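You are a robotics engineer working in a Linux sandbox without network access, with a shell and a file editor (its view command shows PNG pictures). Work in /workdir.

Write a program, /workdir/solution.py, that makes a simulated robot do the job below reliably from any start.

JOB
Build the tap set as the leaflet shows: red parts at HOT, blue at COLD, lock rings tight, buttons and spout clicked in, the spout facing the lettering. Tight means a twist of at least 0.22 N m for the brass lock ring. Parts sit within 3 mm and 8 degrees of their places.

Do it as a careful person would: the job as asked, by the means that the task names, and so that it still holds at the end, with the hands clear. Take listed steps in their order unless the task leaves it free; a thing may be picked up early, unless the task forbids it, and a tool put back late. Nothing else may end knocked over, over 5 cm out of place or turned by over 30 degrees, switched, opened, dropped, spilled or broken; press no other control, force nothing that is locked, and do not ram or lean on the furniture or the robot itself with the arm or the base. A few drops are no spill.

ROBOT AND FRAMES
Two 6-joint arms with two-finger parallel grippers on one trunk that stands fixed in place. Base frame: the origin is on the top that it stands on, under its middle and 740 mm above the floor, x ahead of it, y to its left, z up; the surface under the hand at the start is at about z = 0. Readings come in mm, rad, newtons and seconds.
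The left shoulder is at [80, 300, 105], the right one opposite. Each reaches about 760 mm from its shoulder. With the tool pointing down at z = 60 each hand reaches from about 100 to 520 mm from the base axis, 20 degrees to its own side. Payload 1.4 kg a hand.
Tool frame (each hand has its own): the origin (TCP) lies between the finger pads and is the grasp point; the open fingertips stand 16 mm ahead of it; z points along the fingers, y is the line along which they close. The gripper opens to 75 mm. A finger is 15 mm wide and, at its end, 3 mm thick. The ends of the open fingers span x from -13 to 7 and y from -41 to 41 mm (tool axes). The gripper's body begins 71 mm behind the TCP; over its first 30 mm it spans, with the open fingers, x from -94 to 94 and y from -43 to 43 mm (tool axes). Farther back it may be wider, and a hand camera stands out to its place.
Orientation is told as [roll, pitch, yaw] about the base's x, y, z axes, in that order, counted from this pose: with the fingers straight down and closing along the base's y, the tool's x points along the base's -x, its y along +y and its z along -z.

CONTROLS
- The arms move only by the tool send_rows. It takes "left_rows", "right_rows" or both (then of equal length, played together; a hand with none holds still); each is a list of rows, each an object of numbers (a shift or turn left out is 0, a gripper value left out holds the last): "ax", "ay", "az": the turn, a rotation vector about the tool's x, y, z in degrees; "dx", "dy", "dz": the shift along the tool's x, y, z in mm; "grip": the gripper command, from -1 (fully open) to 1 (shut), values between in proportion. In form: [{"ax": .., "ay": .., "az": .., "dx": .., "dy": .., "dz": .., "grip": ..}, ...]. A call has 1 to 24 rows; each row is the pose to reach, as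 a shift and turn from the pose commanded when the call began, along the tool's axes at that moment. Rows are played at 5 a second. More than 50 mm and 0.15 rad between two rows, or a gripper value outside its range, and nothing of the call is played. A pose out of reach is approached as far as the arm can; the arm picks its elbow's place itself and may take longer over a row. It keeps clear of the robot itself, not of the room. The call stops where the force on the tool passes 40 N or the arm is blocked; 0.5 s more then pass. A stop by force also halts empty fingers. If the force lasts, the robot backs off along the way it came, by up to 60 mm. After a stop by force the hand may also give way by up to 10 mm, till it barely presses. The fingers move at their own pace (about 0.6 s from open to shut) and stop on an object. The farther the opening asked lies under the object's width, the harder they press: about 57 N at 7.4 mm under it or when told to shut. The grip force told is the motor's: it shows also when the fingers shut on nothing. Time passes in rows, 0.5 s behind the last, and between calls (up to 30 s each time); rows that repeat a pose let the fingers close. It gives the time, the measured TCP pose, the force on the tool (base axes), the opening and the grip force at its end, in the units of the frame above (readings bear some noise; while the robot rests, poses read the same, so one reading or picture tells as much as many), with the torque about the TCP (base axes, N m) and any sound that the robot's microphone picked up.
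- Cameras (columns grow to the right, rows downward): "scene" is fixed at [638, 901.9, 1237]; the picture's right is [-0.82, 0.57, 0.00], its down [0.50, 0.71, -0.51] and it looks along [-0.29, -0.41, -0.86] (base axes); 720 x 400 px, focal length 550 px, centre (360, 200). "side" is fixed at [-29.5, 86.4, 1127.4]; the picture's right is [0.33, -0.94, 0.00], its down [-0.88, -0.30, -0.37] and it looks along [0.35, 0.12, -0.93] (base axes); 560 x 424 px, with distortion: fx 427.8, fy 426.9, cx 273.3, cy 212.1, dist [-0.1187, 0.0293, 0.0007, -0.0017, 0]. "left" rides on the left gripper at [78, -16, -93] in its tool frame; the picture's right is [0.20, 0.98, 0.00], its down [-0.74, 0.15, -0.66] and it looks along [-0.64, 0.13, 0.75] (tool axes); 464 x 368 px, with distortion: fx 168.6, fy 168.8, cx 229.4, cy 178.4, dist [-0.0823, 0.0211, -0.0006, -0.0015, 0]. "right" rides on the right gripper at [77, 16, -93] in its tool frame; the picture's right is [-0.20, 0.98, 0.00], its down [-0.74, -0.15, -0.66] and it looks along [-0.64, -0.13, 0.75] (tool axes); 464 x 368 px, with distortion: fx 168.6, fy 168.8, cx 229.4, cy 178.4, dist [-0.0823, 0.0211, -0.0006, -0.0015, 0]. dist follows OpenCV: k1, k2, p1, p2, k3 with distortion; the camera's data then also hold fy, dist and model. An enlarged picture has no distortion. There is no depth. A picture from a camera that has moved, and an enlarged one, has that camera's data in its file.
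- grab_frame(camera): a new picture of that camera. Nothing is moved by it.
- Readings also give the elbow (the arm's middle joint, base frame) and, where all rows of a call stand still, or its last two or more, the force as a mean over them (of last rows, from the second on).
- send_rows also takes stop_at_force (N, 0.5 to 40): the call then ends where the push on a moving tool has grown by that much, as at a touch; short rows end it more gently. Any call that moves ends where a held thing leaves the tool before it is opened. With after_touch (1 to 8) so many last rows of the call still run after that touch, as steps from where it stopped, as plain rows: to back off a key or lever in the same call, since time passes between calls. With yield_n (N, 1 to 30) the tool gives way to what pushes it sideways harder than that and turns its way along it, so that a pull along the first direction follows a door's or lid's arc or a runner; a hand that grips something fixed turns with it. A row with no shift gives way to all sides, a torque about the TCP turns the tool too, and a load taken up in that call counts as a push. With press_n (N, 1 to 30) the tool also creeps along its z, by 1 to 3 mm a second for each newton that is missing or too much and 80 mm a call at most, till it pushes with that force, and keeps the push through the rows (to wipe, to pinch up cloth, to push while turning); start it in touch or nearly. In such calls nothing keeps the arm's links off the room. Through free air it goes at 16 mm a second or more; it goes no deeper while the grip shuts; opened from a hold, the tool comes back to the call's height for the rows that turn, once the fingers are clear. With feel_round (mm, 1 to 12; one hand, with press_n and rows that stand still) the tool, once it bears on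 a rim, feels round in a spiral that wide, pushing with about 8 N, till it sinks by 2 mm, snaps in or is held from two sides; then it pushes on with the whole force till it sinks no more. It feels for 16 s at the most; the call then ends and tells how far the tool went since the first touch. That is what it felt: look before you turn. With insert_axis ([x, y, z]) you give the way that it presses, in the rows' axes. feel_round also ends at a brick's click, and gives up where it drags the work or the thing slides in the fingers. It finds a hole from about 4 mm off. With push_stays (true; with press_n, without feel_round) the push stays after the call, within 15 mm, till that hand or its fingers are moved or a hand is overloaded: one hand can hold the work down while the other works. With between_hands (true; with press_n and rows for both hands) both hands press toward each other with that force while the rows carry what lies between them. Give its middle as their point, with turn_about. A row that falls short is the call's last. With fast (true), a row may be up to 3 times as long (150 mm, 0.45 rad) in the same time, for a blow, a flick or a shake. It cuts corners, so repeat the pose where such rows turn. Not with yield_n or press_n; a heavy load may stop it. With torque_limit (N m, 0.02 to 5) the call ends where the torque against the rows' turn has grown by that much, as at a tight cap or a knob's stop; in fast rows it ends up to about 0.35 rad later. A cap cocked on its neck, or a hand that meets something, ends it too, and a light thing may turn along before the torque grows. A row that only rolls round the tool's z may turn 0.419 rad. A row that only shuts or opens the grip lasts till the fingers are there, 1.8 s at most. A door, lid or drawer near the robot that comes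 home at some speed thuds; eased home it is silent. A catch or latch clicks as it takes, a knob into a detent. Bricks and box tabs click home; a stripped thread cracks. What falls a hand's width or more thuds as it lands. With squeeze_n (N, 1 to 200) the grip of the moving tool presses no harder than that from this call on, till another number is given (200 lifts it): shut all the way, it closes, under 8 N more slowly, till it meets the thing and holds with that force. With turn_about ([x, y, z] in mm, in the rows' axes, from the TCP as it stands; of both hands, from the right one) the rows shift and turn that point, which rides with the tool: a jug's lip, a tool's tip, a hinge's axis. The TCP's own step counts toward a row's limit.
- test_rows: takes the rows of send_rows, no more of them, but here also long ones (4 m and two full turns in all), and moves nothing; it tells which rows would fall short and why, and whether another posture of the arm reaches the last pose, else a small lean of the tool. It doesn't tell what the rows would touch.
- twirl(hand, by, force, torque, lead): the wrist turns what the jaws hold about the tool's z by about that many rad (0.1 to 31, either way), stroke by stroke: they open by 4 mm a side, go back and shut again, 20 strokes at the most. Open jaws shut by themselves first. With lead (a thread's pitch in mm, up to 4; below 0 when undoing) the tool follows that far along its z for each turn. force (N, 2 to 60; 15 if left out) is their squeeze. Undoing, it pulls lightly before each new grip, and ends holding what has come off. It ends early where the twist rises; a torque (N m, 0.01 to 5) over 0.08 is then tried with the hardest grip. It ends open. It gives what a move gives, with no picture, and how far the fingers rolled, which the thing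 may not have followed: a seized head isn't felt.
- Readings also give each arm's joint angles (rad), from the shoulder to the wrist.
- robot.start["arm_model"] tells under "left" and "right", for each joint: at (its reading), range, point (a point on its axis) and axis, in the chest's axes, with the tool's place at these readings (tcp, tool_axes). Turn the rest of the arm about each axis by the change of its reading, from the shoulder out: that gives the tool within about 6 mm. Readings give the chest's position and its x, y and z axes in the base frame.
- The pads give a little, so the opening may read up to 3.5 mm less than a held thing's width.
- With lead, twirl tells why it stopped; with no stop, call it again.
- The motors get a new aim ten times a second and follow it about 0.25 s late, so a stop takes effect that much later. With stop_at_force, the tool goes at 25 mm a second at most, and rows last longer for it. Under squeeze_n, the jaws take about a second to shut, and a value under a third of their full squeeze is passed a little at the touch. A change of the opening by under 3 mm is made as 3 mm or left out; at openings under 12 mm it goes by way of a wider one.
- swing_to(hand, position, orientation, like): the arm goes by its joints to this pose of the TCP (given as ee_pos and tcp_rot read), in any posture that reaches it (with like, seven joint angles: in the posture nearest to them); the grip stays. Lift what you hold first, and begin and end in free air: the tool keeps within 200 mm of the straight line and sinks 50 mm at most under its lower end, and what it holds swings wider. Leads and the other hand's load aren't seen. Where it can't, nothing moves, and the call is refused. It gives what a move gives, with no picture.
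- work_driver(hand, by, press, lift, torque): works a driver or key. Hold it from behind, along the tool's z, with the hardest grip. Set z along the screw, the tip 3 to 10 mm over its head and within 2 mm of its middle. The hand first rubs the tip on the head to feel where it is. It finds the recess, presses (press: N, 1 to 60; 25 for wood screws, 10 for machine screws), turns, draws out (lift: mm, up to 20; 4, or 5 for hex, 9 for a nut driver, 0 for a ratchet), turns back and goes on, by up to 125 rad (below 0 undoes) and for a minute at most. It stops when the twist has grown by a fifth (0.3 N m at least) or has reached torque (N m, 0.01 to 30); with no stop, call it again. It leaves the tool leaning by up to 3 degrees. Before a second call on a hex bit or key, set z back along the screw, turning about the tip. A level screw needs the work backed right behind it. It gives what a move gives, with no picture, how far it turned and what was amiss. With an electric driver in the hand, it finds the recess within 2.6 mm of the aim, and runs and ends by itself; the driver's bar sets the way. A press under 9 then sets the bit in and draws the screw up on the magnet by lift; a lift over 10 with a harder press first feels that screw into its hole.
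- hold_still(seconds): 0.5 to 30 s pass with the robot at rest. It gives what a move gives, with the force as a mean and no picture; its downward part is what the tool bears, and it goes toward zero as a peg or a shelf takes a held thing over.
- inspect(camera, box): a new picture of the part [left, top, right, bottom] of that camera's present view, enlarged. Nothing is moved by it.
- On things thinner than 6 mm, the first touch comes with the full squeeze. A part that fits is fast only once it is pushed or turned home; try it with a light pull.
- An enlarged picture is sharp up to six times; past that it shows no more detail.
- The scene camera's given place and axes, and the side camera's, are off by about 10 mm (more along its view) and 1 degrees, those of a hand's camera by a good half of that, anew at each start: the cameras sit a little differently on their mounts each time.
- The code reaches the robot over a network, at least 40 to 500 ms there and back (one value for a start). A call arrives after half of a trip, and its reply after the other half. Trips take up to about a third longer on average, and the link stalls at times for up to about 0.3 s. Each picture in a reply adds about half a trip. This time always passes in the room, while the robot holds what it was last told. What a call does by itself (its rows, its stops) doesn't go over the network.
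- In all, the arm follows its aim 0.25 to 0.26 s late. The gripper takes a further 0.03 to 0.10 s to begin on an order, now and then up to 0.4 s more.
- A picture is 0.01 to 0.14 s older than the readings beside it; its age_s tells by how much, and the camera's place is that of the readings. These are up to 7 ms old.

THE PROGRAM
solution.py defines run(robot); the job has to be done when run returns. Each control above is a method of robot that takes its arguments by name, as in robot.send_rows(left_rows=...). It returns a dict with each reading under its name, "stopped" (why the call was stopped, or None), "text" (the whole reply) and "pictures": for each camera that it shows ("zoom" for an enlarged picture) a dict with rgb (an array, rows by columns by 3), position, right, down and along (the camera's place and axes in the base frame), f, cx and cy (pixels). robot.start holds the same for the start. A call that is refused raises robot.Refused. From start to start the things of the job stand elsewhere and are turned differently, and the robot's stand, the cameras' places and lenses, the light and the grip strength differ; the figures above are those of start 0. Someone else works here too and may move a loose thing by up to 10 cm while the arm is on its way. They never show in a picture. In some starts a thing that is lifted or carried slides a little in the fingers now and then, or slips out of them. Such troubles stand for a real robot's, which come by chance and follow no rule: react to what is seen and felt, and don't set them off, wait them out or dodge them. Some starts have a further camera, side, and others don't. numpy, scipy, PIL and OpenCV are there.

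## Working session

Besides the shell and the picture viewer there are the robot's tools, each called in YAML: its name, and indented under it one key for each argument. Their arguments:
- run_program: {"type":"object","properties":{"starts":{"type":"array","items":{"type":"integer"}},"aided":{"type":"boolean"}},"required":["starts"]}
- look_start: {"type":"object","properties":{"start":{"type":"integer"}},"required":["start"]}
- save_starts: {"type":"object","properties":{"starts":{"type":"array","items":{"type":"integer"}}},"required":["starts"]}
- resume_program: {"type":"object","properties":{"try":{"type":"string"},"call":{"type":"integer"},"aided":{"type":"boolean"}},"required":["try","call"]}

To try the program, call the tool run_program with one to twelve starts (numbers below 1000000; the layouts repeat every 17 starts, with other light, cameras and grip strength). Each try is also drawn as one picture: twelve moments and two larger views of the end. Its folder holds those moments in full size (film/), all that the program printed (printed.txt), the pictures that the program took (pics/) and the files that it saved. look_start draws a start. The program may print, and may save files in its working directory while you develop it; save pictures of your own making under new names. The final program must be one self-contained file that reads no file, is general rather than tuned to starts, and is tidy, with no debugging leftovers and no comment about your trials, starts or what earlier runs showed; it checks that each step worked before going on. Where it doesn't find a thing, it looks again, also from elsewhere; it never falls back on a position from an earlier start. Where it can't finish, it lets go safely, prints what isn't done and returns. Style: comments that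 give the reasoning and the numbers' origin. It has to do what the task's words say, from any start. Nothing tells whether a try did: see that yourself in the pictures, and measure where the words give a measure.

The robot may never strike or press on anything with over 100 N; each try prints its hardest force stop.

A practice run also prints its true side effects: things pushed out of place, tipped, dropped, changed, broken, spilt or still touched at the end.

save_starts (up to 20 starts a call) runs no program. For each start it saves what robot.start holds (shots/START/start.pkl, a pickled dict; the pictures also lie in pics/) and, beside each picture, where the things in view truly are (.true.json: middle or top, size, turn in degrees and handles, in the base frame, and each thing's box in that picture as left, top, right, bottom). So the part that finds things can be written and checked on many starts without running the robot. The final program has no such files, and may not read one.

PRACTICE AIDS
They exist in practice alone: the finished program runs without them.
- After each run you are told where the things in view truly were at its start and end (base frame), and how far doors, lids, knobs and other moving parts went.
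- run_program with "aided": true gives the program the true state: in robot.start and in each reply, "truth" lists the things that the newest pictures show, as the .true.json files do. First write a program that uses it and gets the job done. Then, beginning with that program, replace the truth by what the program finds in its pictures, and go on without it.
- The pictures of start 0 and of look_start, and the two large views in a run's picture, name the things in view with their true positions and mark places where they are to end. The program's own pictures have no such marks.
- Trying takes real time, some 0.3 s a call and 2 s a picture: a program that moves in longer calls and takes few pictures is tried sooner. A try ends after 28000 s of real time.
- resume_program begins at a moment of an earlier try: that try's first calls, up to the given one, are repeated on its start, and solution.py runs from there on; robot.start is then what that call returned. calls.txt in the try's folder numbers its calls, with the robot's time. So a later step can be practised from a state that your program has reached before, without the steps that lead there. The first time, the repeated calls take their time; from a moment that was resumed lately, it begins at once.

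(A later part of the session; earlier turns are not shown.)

run_program:
  starts: [8005,8006,8007,8008,8009,8010,8011,8012,8013,8014]

```text
start 8005: the program ran to its end; ended at 1747 s after 943 calls; force stops 0; side effects: none; picture: runs/083_start8005/film.png
truly, at the start (base frame, mm): red valve middle [218.0, 205.0, 38.0], turned 20.0 degrees; silver bell cover middle [217.0, -433.0, 19.0], turned 169.0 degrees; gold cross handle middle [87.0, -626.0, 11.0], turned -61.0 degrees; blue valve middle [9.0, -122.0, 38.0], turned 21.0 degrees; silver bell cover middle [244.0, -559.0, 19.0], turned 166.0 degrees; gold cross handle middle [322.0, -260.0, 11.0], turned -133.0 degrees; gold spout collar middle [378.0, 91.0, 7.0], turned 115.0 degrees; brass lock ring middle [-19.0, 207.0, 8.0], turned 46.0 degrees; red button middle [122.0, -127.0, 6.0], turned 16.0 degrees; brass lock ring middle [162.0, 180.0, 8.0], turned 62.0 degrees; blue button middle [159.0, -238.0, 6.0], turned 140.0 degrees; silver spout middle [262.0, -9.0, 72.0], turned -2.0 degrees; tap set leaflet middle [517.0, -198.0, 133.0], turned -95.0 degrees; valve block middle [199.0, 33.0, 13.0], turned -92.0 degrees
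truly, at the end (base frame, mm): red valve middle [238.0, -100.0, 86.0], turned -90.0 degrees; silver bell cover middle [239.0, -100.0, 75.0], turned -96.0 degrees; gold cross handle middle [239.0, -300.0, 105.0], turned 0.0 degrees; blue valve middle [239.0, -300.0, 86.0], turned -1.0 degrees; silver bell cover middle [240.0, -300.0, 75.0], turned -148.0 degrees; gold cross handle middle [238.0, -100.0, 105.0], turned -90.0 degrees; gold spout collar middle [239.0, -199.0, 63.0], turned -23.0 degrees; brass lock ring middle [239.0, -300.0, 69.0], turned 77.0 degrees; red button middle [238.0, -100.0, 122.0], turned -13.0 degrees; brass lock ring middle [239.0, -100.0, 69.0], turned 5.0 degrees; blue button middle [239.0, -300.0, 122.0], turned 160.0 degrees; silver spout middle [202.0, -200.0, 116.0], turned -90.0 degrees; valve block middle [198.0, 33.0, 13.0], turned -92.0 degrees
The tap set is built.

start 8006: the program ran to its end; ended at 1460 s after 907 calls; force stops 0; side effects: none; picture: runs/083_start8006/film.png
truly, at the start (base frame, mm): red valve middle [632.0, 137.0, 38.0], turned 134.0 degrees; silver bell cover middle [156.0, -335.0, 19.0], turned 68.0 degrees; gold cross handle middle [200.0, -475.0, 11.0], turned -52.0 degrees; blue valve middle [141.0, 116.0, 38.0], turned 99.0 degrees; silver bell cover middle [292.0, -465.0, 19.0], turned 84.0 degrees; gold cross handle middle [81.0, -505.0, 11.0], turned 101.0 degrees; gold spout collar middle [423.0, 270.0, 7.0], turned 98.0 degrees; brass lock ring middle [218.0, 176.0, 8.0], turned 116.0 degrees; red button middle [227.0, -204.0, 6.0], turned 14.0 degrees; brass lock ring middle [329.0, 199.0, 8.0], turned 5.0 degrees; blue button middle [235.0, -332.0, 6.0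], turned 19.0 degrees; silver spout middle [421.0, 99.0, 14.0], turned 124.0 degrees; tap set leaflet middle [568.0, -285.0, 133.0], turned -83.0 degrees; valve block middle [344.0, 55.0, 13.0], turned -90.0 degrees
truly, at the end (base frame, mm): red valve middle [338.0, -100.0, 86.0], turned 90.0 degrees; silver bell cover middle [339.0, -100.0, 75.0], turned 17.0 degrees; gold cross handle middle [339.0, -100.0, 105.0], turned 0.0 degrees; blue valve middle [338.0, -300.0, 86.0], turned 0.0 degrees; silver bell cover middle [339.0, -300.0, 75.0], turned 120.0 degrees; gold cross handle middle [339.0, -300.0, 105.0], turned 180.0 degrees; gold spout collar middle [338.0, -199.0, 63.0], turned -61.0 degrees; brass lock ring middle [339.0, -300.0, 69.0], turned 18.0 degrees; red button middle [338.0, -100.0, 122.0], turned 53.0 degrees; brass lock ring middle [339.0, -100.0, 69.0], turned -12.0 degrees; blue button middle [338.0, -300.0, 122.0], turned 99.0 degrees; silver spout middle [302.0, -201.0, 116.0], turned -89.0 degrees; valve block middle [344.0, 55.0, 13.0], turned -90.0 degrees
lock ring: the lock ring is not where it was
bell cover: the right arm stopped: stopped in row 5 (right hand): the held thing left the tool; the commanded pose is now the measured one
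bell cover: the right arm stopped: stopped in row 6 (right hand): the held thing left the tool; the commanded pose is now the measured one
collar: the left arm stopped: stopped in row 7 (left hand): the held thing left the tool; the commanded pose is now the measured one
The tap set is built.

start 8007: the program ran to its end; ended at 1403 s after 822 calls; force stops 0; side effects: none; picture: runs/083_start8007/film.png
truly, at the start (base frame, mm): red valve middle [408.0, 296.0, 38.0], turned -75.0 degrees; silver bell cover middle [196.0, 299.0, 19.0], turned 8.0 degrees; gold cross handle middle [221.0, -167.0, 11.0], turned -112.0 degrees; blue valve middle [121.0, 463.0, 38.0], turned 43.0 degrees; silver bell cover middle [314.0, -90.0, 19.0], turned 147.0 degrees; gold cross handle middle [223.0, -69.0, 11.0], turned -10.0 degrees; gold spout collar middle [613.0, 480.0, 7.0], turned 3.0 degrees; brass lock ring middle [361.0, 613.0, 8.0], turned 37.0 degrees; red button middle [118.0, 378.0, 6.0], turned 78.0 degrees; brass lock ring middle [233.0, 543.0, 8.0], turned -80.0 degrees; blue button middle [121.0, 122.0, 6.0], turned -175.0 degrees; silver spout middle [406.0, 413.0, 14.0], turned 96.0 degrees; valve block middle [294.0, 455.0, 13.0], turned -90.0 degrees; tap set leaflet middle [560.0, 102.0, 133.0], turned -88.0 degrees
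truly, at the end (base frame, mm): red valve middle [289.0, 300.0, 86.0], turned -91.0 degrees; silver bell cover middle [289.0, 300.0, 75.0], turned 60.0 degrees; gold cross handle middle [288.0, 100.0, 105.0], turned 1.0 degrees; blue valve middle [289.0, 100.0, 86.0], turned 0.0 degrees; silver bell cover middle [288.0, 100.0, 75.0], turned 153.0 degrees; gold cross handle middle [289.0, 300.0, 105.0], turned 90.0 degrees; gold spout collar middle [289.0, 200.0, 63.0], turned -28.0 degrees; brass lock ring middle [289.0, 100.0, 69.0], turned -70.0 degrees; red button middle [289.0, 300.0, 122.0], turned 169.0 degrees; brass lock ring middle [289.0, 300.0, 69.0], turned -148.0 degrees; blue button middle [289.0, 100.0, 122.0], turned -59.0 degrees; silver spout middle [252.0, 200.0, 116.0], turned -90.0 degrees; valve block middle [294.0, 455.0, 13.0], turned -90.0 degrees
bell cover: the bell cover is not where it was
bell cover: the right arm cannot get there
The tap set is built.

start 8008: the program ran to its end; ended at 1526 s after 855 calls; force stops 0; side effects: none; picture: runs/083_start8008/film.png
truly, at the start (base frame, mm): red valve middle [265.0, -119.0, 38.0], turned 97.0 degrees; silver bell cover middle [320.0, -497.0, 19.0], turned -30.0 degrees; gold cross handle middle [148.0, -547.0, 11.0], turned -168.0 degrees; blue valve middle [149.0, -157.0, 38.0], turned 38.0 degrees; silver bell cover middle [231.0, -293.0, 19.0], turned -81.0 degrees; gold cross handle middle [492.0, -636.0, 11.0], turned 34.0 degrees; gold spout collar middle [514.0, 209.0, 7.0], turned 43.0 degrees; brass lock ring middle [249.0, 191.0, 8.0], turned -28.0 degrees; red button middle [267.0, -191.0, 6.0], turned 16.0 degrees; brass lock ring middle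 [377.0, 182.0, 8.0], turned 83.0 degrees; blue button middle [194.0, -221.0, 6.0], turned 89.0 degrees; silver spout middle [497.0, 65.0, 14.0], turned 90.0 degrees; tap set leaflet middle [618.0, -321.0, 133.0], turned -93.0 degrees; valve block middle [344.0, 55.0, 13.0], turned -90.0 degrees
truly, at the end (base frame, mm): red valve middle [339.0, -100.0, 86.0], turned 90.0 degrees; silver bell cover middle [339.0, -300.0, 75.0], turned -76.0 degrees; gold cross handle middle [339.0, -101.0, 105.0], turned -90.0 degrees; blue valve middle [339.0, -300.0, 86.0], turned 0.0 degrees; silver bell cover middle [338.0, -100.0, 75.0], turned -62.0 degrees; gold cross handle middle [339.0, -301.0, 105.0], turned 90.0 degrees; gold spout collar middle [339.0, -200.0, 63.0], turned -115.0 degrees; brass lock ring middle [339.0, -300.0, 69.0], turned 127.0 degrees; red button middle [339.0, -100.0, 122.0], turned 46.0 degrees; brass lock ring middle [339.0, -100.0, 69.0], turned 123.0 degrees; blue button middle [339.0, -300.0, 122.0], turned 7.0 degrees; silver spout middle [302.0, -200.0, 116.0], turned -90.0 degrees; valve block middle [344.0, 55.0, 13.0], turned -90.0 degrees
The tap set is built.

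start 8009: the program ran to its end; ended at 1376 s after 853 calls; force stops 0; side effects: none; picture: runs/083_start8009/film.png
truly, at the start (base frame, mm): red valve middle [414.0, -231.0, 38.0], turned 102.0 degrees; silver bell cover middle [412.0, -366.0, 19.0], turned 167.0 degrees; gold cross handle middle [357.0, -628.0, 11.0], turned -65.0 degrees; blue valve middle [547.0, -23.0, 38.0], turned 53.0 degrees; silver bell cover middle [209.0, -473.0, 19.0], turned -22.0 degrees; gold cross handle middle [325.0, -510.0, 11.0], turned 129.0 degrees; gold spout collar middle [439.0, 106.0, 7.0], turned 33.0 degrees; brass lock ring middle [158.0, 73.0, 8.0], turned 178.0 degrees; red button middle [121.0, -145.0, 6.0], turned -156.0 degrees; brass lock ring middle [329.0, 184.0, 8.0], turned -18.0 degrees; blue button middle [182.0, -374.0, 6.0], turned 32.0 degrees; silver spout middle [348.0, -60.0, 25.0], turned -60.0 degrees; valve block middle [252.0, -11.0, 13.0], turned -86.0 degrees; tap set leaflet middle [591.0, -320.0, 133.0], turned -91.0 degrees
truly, at the end (base frame, mm): red valve middle [339.0, -200.0, 86.0], turned 90.0 degrees; silver bell cover middle [339.0, -201.0, 75.0], turned -42.0 degrees; gold cross handle middle [339.0, -400.0, 105.0], turned 0.0 degrees; blue valve middle [339.0, -400.0, 86.0], turned 3.0 degrees; silver bell cover middle [339.0, -400.0, 75.0], turned 3.0 degrees; gold cross handle middle [338.0, -200.0, 105.0], turned 90.0 degrees; gold spout collar middle [339.0, -300.0, 63.0], turned 7.0 degrees; brass lock ring middle [339.0, -200.0, 69.0], turned 33.0 degrees; red button middle [339.0, -200.0, 122.0], turned -174.0 degrees; brass lock ring middle [339.0, -400.0, 69.0], turned -104.0 degrees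; blue button middle [339.0, -400.0, 122.0], turned -6.0 degrees; silver spout middle [302.0, -300.0, 116.0], turned -90.0 degrees; valve block middle [251.0, -11.0, 13.0], turned -86.0 degrees
spout: the spout does not sit at its place
The tap set is built.

start 8010: the program ran to its end; ended at 1471 s after 854 calls; force stops 0; side effects: none; picture: runs/083_start8010/film.png
truly, at the start (base frame, mm): red valve middle [406.0, 212.0, 38.0], turned 127.0 degrees; silver bell cover middle [292.0, 0.0, 19.0], turned -34.0 degrees; gold cross handle middle [409.0, -98.0, 11.0], turned -110.0 degrees; blue valve middle [148.0, 221.0, 38.0], turned 67.0 degrees; silver bell cover middle [422.0, 98.0, 19.0], turned 153.0 degrees; gold cross handle middle [232.0, -191.0, 11.0], turned -39.0 degrees; gold spout collar middle [118.0, 492.0, 7.0], turned 169.0 degrees; brass lock ring middle [230.0, 620.0, 8.0], turned -41.0 degrees; red button middle [209.0, 435.0, 6.0], turned 31.0 degrees; brass lock ring middle [361.0, 636.0, 8.0], turned -96.0 degrees; blue button middle [183.0, 266.0, 6.0], turned 34.0 degrees; silver spout middle [362.0, 413.0, 44.0], turned 69.0 degrees; tap set leaflet middle [627.0, 214.0, 133.0], turned -102.0 degrees; valve block middle [344.0, 508.0, 13.0], turned -89.0 degrees
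truly, at the end (base frame, mm): red valve middle [339.0, 350.0, 86.0], turned 90.0 degrees; silver bell cover middle [339.0, 151.0, 75.0], turned -15.0 degrees; gold cross handle middle [338.0, 350.0, 105.0], turned -90.0 degrees; blue valve middle [339.0, 150.0, 86.0], turned 90.0 degrees; silver bell cover middle [339.0, 350.0, 75.0], turned -111.0 degrees; gold cross handle middle [339.0, 150.0, 105.0], turned 0.0 degrees; gold spout collar middle [338.0, 250.0, 63.0], turned 96.0 degrees; brass lock ring middle [339.0, 150.0, 69.0], turned 116.0 degrees; red button middle [339.0, 350.0, 122.0], turned -6.0 degrees; brass lock ring middle [339.0, 350.0, 69.0], turned -145.0 degrees; blue button middle [339.0, 150.0, 122.0], turned -26.0 degrees; silver spout middle [302.0, 250.0, 116.0], turned -90.0 degrees; valve block middle [345.0, 507.0, 13.0], turned -89.0 degrees
The tap set is built.

start 8011: the program ran to its end; ended at 1137 s after 768 calls; force stops 0; side effects: none; picture: runs/083_start8011/film.png
truly, at the start (base frame, mm): red valve middle [378.0, 172.0, 38.0], turned -134.0 degrees; silver bell cover middle [155.0, -507.0, 19.0], turned 120.0 degrees; gold cross handle middle [506.0, -594.0, 11.0], turned 55.0 degrees; blue valve middle [252.0, -388.0, 38.0], turned 50.0 degrees; silver bell cover middle [315.0, -556.0, 19.0], turned 134.0 degrees; gold cross handle middle [311.0, -679.0, 11.0], turned -101.0 degrees; gold spout collar middle [177.0, 60.0, 7.0], turned -168.0 degrees; brass lock ring middle [189.0, 136.0, 8.0], turned -95.0 degrees; red button middle [145.0, -206.0, 6.0], turned -70.0 degrees; brass lock ring middle [354.0, 55.0, 8.0], turned -17.0 degrees; blue button middle [253.0, -213.0, 6.0],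 turned -129.0 degrees; silver spout middle [476.0, 8.0, 14.0], turned 50.0 degrees; tap set leaflet middle [629.0, -317.0, 133.0], turned -89.0 degrees; valve block middle [353.0, -33.0, 13.0], turned -86.0 degrees
truly, at the end (base frame, mm): red valve middle [339.0, -200.0, 86.0], turned -180.0 degrees; silver bell cover middle [338.0, -401.0, 75.0], turned 158.0 degrees; gold cross handle middle [339.0, -200.0, 105.0], turned 89.0 degrees; blue valve middle [339.0, -400.0, 86.0], turned 90.0 degrees; silver bell cover middle [339.0, -200.0, 75.0], turned -165.0 degrees; gold cross handle middle [339.0, -401.0, 105.0], turned 0.0 degrees; gold spout collar middle [340.0, -301.0, 63.0], turned 118.0 degrees; brass lock ring middle [339.0, -400.0, 69.0], turned -108.0 degrees; red button middle [339.0, -200.0, 122.0], turned -63.0 degrees; brass lock ring middle [339.0, -200.0, 69.0], turned -64.0 degrees; blue button middle [339.0, -400.0, 122.0], turned -149.0 degrees; silver spout middle [302.0, -300.0, 116.0], turned -91.0 degrees; valve block middle [353.0, -33.0, 13.0], turned -86.0 degrees
The tap set is built.

start 8012: the program ran to its end; ended at 1265 s after 749 calls; force stops 0; side effects: none; picture: runs/083_start8012/film.png
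truly, at the start (base frame, mm): red valve middle [218.0, -254.0, 38.0], turned 57.0 degrees; silver bell cover middle [461.0, -582.0, 19.0], turned -175.0 degrees; gold cross handle middle [427.0, -686.0, 11.0], turned 18.0 degrees; blue valve middle [272.0, -299.0, 38.0], turned 105.0 degrees; silver bell cover middle [295.0, -681.0, 19.0], turned 1.0 degrees; gold cross handle middle [119.0, -426.0, 11.0], turned 139.0 degrees; gold spout collar middle [491.0, 47.0, 7.0], turned 152.0 degrees; brass lock ring middle [121.0, 89.0, 8.0], turned 89.0 degrees; red button middle [209.0, -193.0, 6.0], turned -142.0 degrees; brass lock ring middle [292.0, 103.0, 8.0], turned -18.0 degrees; blue button middle [266.0, -226.0, 6.0], turned -48.0 degrees; silver spout middle [361.0, -78.0, 72.0], turned -10.0 degrees; tap set leaflet middle [609.0, -268.0, 133.0], turned -69.0 degrees; valve block middle [304.0, -27.0, 13.0], turned -100.0 degrees
truly, at the end (base frame, mm): red valve middle [339.0, -200.0, 86.0], turned 0.0 degrees; silver bell cover middle [339.0, -200.0, 75.0], turned -111.0 degrees; gold cross handle middle [339.0, -400.0, 105.0], turned 90.0 degrees; blue valve middle [339.0, -400.0, 86.0], turned 90.0 degrees; silver bell cover middle [338.0, -400.0, 75.0], turned 42.0 degrees; gold cross handle middle [339.0, -200.0, 105.0], turned 90.0 degrees; gold spout collar middle [339.0, -300.0, 63.0], turned 135.0 degrees; brass lock ring middle [339.0, -400.0, 69.0], turned -48.0 degrees; red button middle [339.0, -200.0, 122.0], turned -58.0 degrees; brass lock ring middle [339.0, -200.0, 69.0], turned 15.0 degrees; blue button middle [339.0, -400.0, 122.0], turned -56.0 degrees; silver spout middle [302.0, -300.0, 116.0], turned -90.0 degrees; valve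 block middle [304.0, -27.0, 13.0], turned -100.0 degrees
lock ring: the lock ring is not where it was
The tap set is built.

start 8013: the program ran to its end; ended at 1567 s after 872 calls; force stops 0; side effects: none; picture: runs/083_start8013/film.png
truly, at the start (base frame, mm): red valve middle [109.0, -68.0, 38.0], turned -40.0 degrees; silver bell cover middle [412.0, -630.0, 19.0], turned 42.0 degrees; gold cross handle middle [342.0, -512.0, 11.0], turned -37.0 degrees; blue valve middle [178.0, -29.0, 38.0], turned 107.0 degrees; silver bell cover middle [490.0, -541.0, 19.0], turned 80.0 degrees; gold cross handle middle [128.0, -589.0, 11.0], turned -85.0 degrees; gold spout collar middle [507.0, 77.0, 7.0], turned -29.0 degrees; brass lock ring middle [157.0, 136.0, 8.0], turned -8.0 degrees; red button middle [206.0, -140.0, 6.0], turned 107.0 degrees; brass lock ring middle [263.0, 219.0, 8.0], turned -64.0 degrees; blue button middle [214.0, -263.0, 6.0], turned -107.0 degrees; silver spout middle [422.0, 5.0, 14.0], turned -15.0 degrees; tap set leaflet middle [637.0, -239.0, 133.0], turned -100.0 degrees; valve block middle [344.0, 55.0, 13.0], turned -90.0 degrees
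truly, at the end (base frame, mm): red valve middle [339.0, -100.0, 86.0], turned -90.0 degrees; silver bell cover middle [339.0, -301.0, 75.0], turned 86.0 degrees; gold cross handle middle [339.0, -100.0, 105.0], turned 0.0 degrees; blue valve middle [339.0, -300.0, 86.0], turned 0.0 degrees; silver bell cover middle [340.0, -101.0, 75.0], turned 134.0 degrees; gold cross handle middle [339.0, -301.0, 105.0], turned 90.0 degrees; gold spout collar middle [340.0, -200.0, 63.0], turned 147.0 degrees; brass lock ring middle [339.0, -100.0, 69.0], turned -27.0 degrees; red button middle [339.0, -100.0, 122.0], turned 97.0 degrees; brass lock ring middle [339.0, -300.0, 69.0], turned 120.0 degrees; blue button middle [339.0, -300.0, 122.0], turned -179.0 degrees; silver spout middle [302.0, -200.0, 116.0], turned -90.0 degrees; valve block middle [344.0, 55.0, 13.0], turned -90.0 degrees
cross handle: the right arm stopped: stopped in row 4 (right hand): the held thing left the tool; the commanded pose is now the measured one
collar: the fingers met something on their way
collar: the right arm stopped: stopped in row 5 (right hand): the held thing left the tool; the commanded pose is now the measured one
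The tap set is built.

start 8014: the program ran to its end; ended at 1478 s after 820 calls; force stops 0; side effects: none; picture: runs/083_start8014/film.png
truly, at the start (base frame, mm): red valve middle [66.0, 52.0, 38.0], turned -21.0 degrees; silver bell cover middle [126.0, -414.0, 19.0], turned 122.0 degrees; gold cross handle middle [334.0, -548.0, 11.0], turned 21.0 degrees; blue valve middle [406.0, -97.0, 38.0], turned -8.0 degrees; silver bell cover middle [307.0, -425.0, 19.0], turned 89.0 degrees; gold cross handle middle [173.0, -558.0, 11.0], turned -122.0 degrees; gold spout collar middle [458.0, 190.0, 7.0], turned -56.0 degrees; brass lock ring middle [136.0, 197.0, 8.0], turned 158.0 degrees; red button middle [234.0, -130.0, 6.0], turned 33.0 degrees; brass lock ring middle [264.0, 146.0, 8.0], turned 131.0 degrees; blue button middle [172.0, -178.0, 6.0], turned 95.0 degrees; silver spout middle [435.0, 53.0, 31.0], turned 35.0 degrees; tap set leaflet middle [578.0, -172.0, 133.0], turned -88.0 degrees; valve block middle [344.0, 55.0, 13.0], turned -91.0 degrees
truly, at the end (base frame, mm): red valve middle [338.0, -100.0, 86.0], turned 0.0 degrees; silver bell cover middle [339.0, -300.0, 75.0], turned 126.0 degrees; gold cross handle middle [339.0, -100.0, 105.0], turned 90.0 degrees; blue valve middle [339.0, -300.0, 86.0], turned -4.0 degrees; silver bell cover middle [339.0, -100.0, 75.0], turned 155.0 degrees; gold cross handle middle [339.0, -300.0, 105.0], turned -90.0 degrees; gold spout collar middle [339.0, -199.0, 63.0], turned -114.0 degrees; brass lock ring middle [339.0, -300.0, 69.0], turned 60.0 degrees; red button middle [338.0, -100.0, 122.0], turned -164.0 degrees; brass lock ring middle [339.0, -100.0,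 69.0], turned 69.0 degrees; blue button middle [339.0, -300.0, 122.0], turned 88.0 degrees; silver spout middle [302.0, -200.0, 116.0], turned -90.0 degrees; valve block middle [343.0, 55.0, 13.0], turned -91.0 degrees
cross handle: the right arm stopped: stopped in row 6 (right hand): the held thing left the tool; the commanded pose is now the measured one
The tap set is built.
```

```bash
cd /workdir && cmp solution.py dev/final_083.py && cmp solution.py runs/083_start8014/solution.py && echo "delivered file == validated file"; grep -n "^import\|^from" solution.py; grep -n -i "open(\|pickle\|np.load\|imwrite\|truth\|self.log\|self.note" solution.py; python3 - <<'EOF'
import glob
from PIL import Image
ims=[Image.open(sorted(glob.glob(f'runs/083_start{s}/film/*.png'))[-1]).convert('RGB') for s in range(8005,8015)]
w,h=520,int(520*ims[0].height/ims[0].width)
M=Image.new('RGB',(3*w,4*h))
for k,im in enumerate(ims): M.paste(im.resize((w,h),Image.LANCZOS),(k%3*w,k//3*h))
M.save('view/end083.png')
EOF
```

```text
delivered file == validated file
15:import collections
16:import contextlib
17:import functools
18:import itertools
20:import cv2
21:import numpy as np
22:from scipy.optimize import least_squares
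23:from scipy.spatial.transform import Rotation
```

View /workdir/view/end083.png

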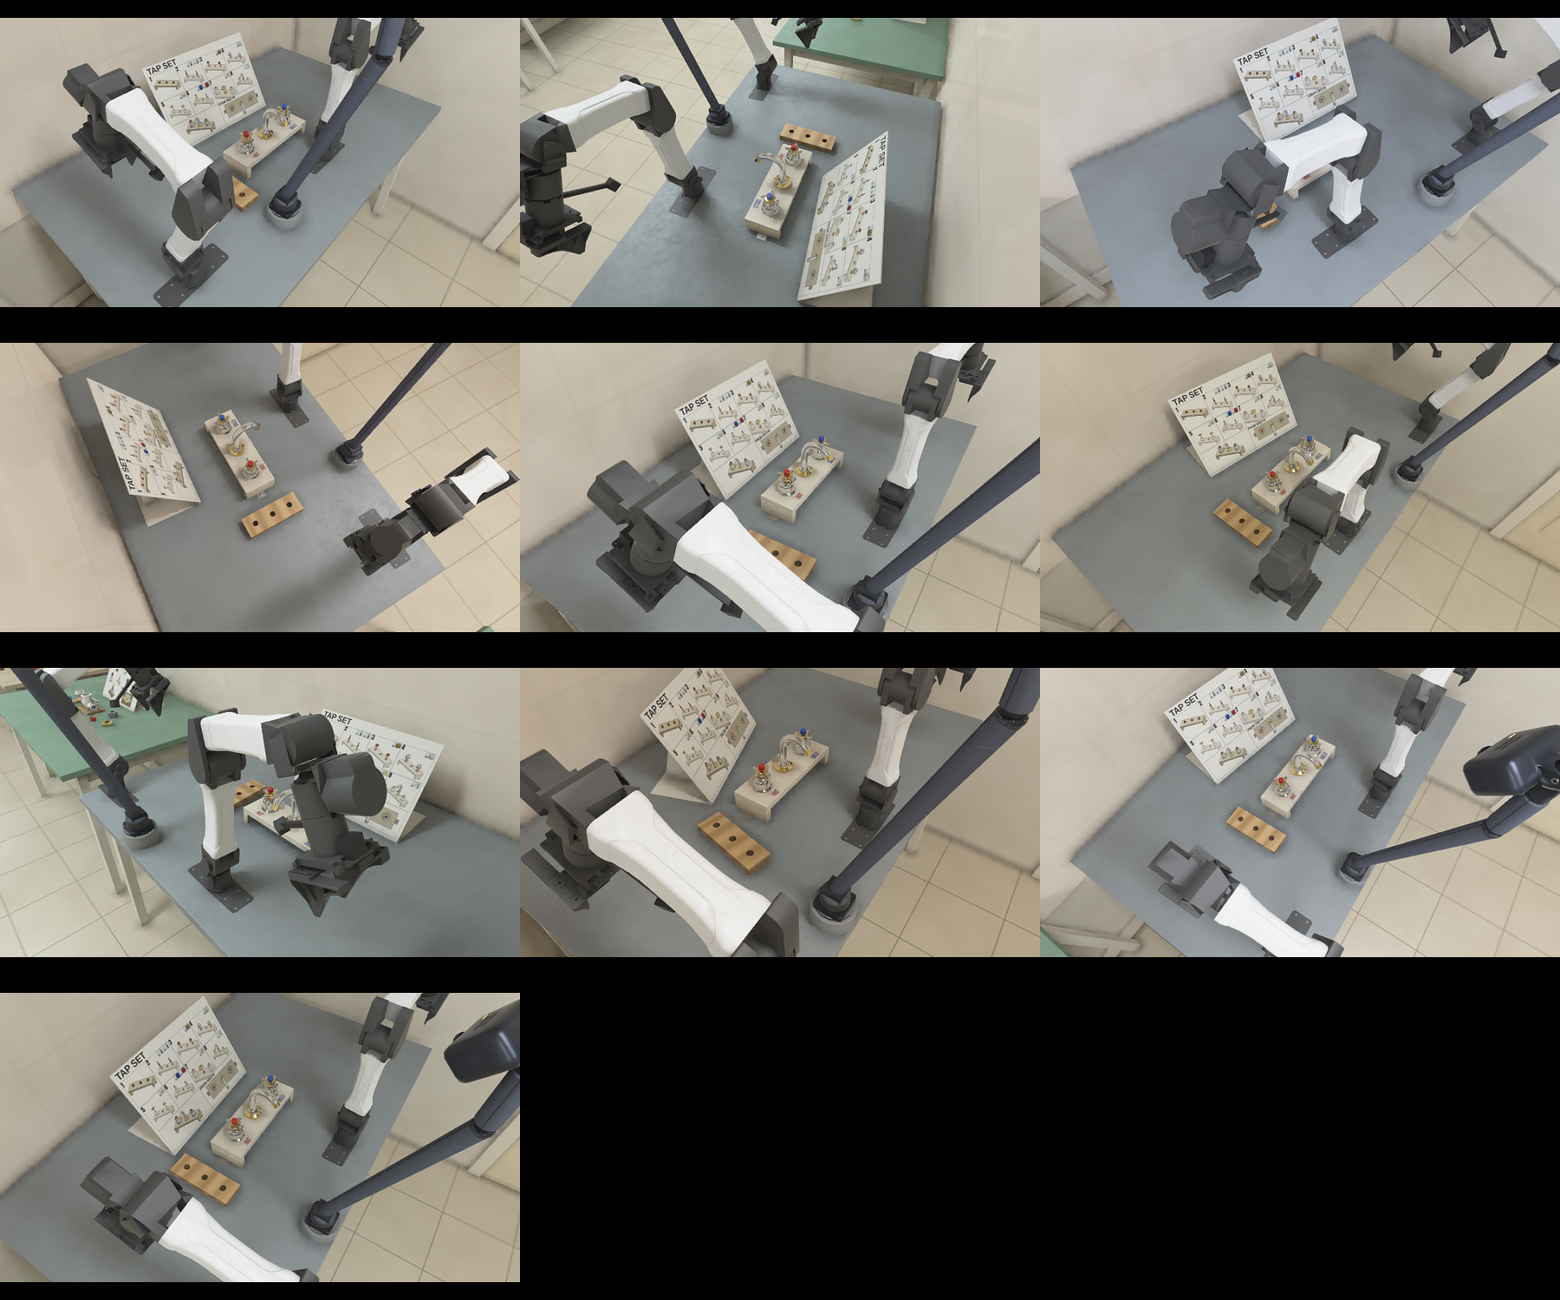

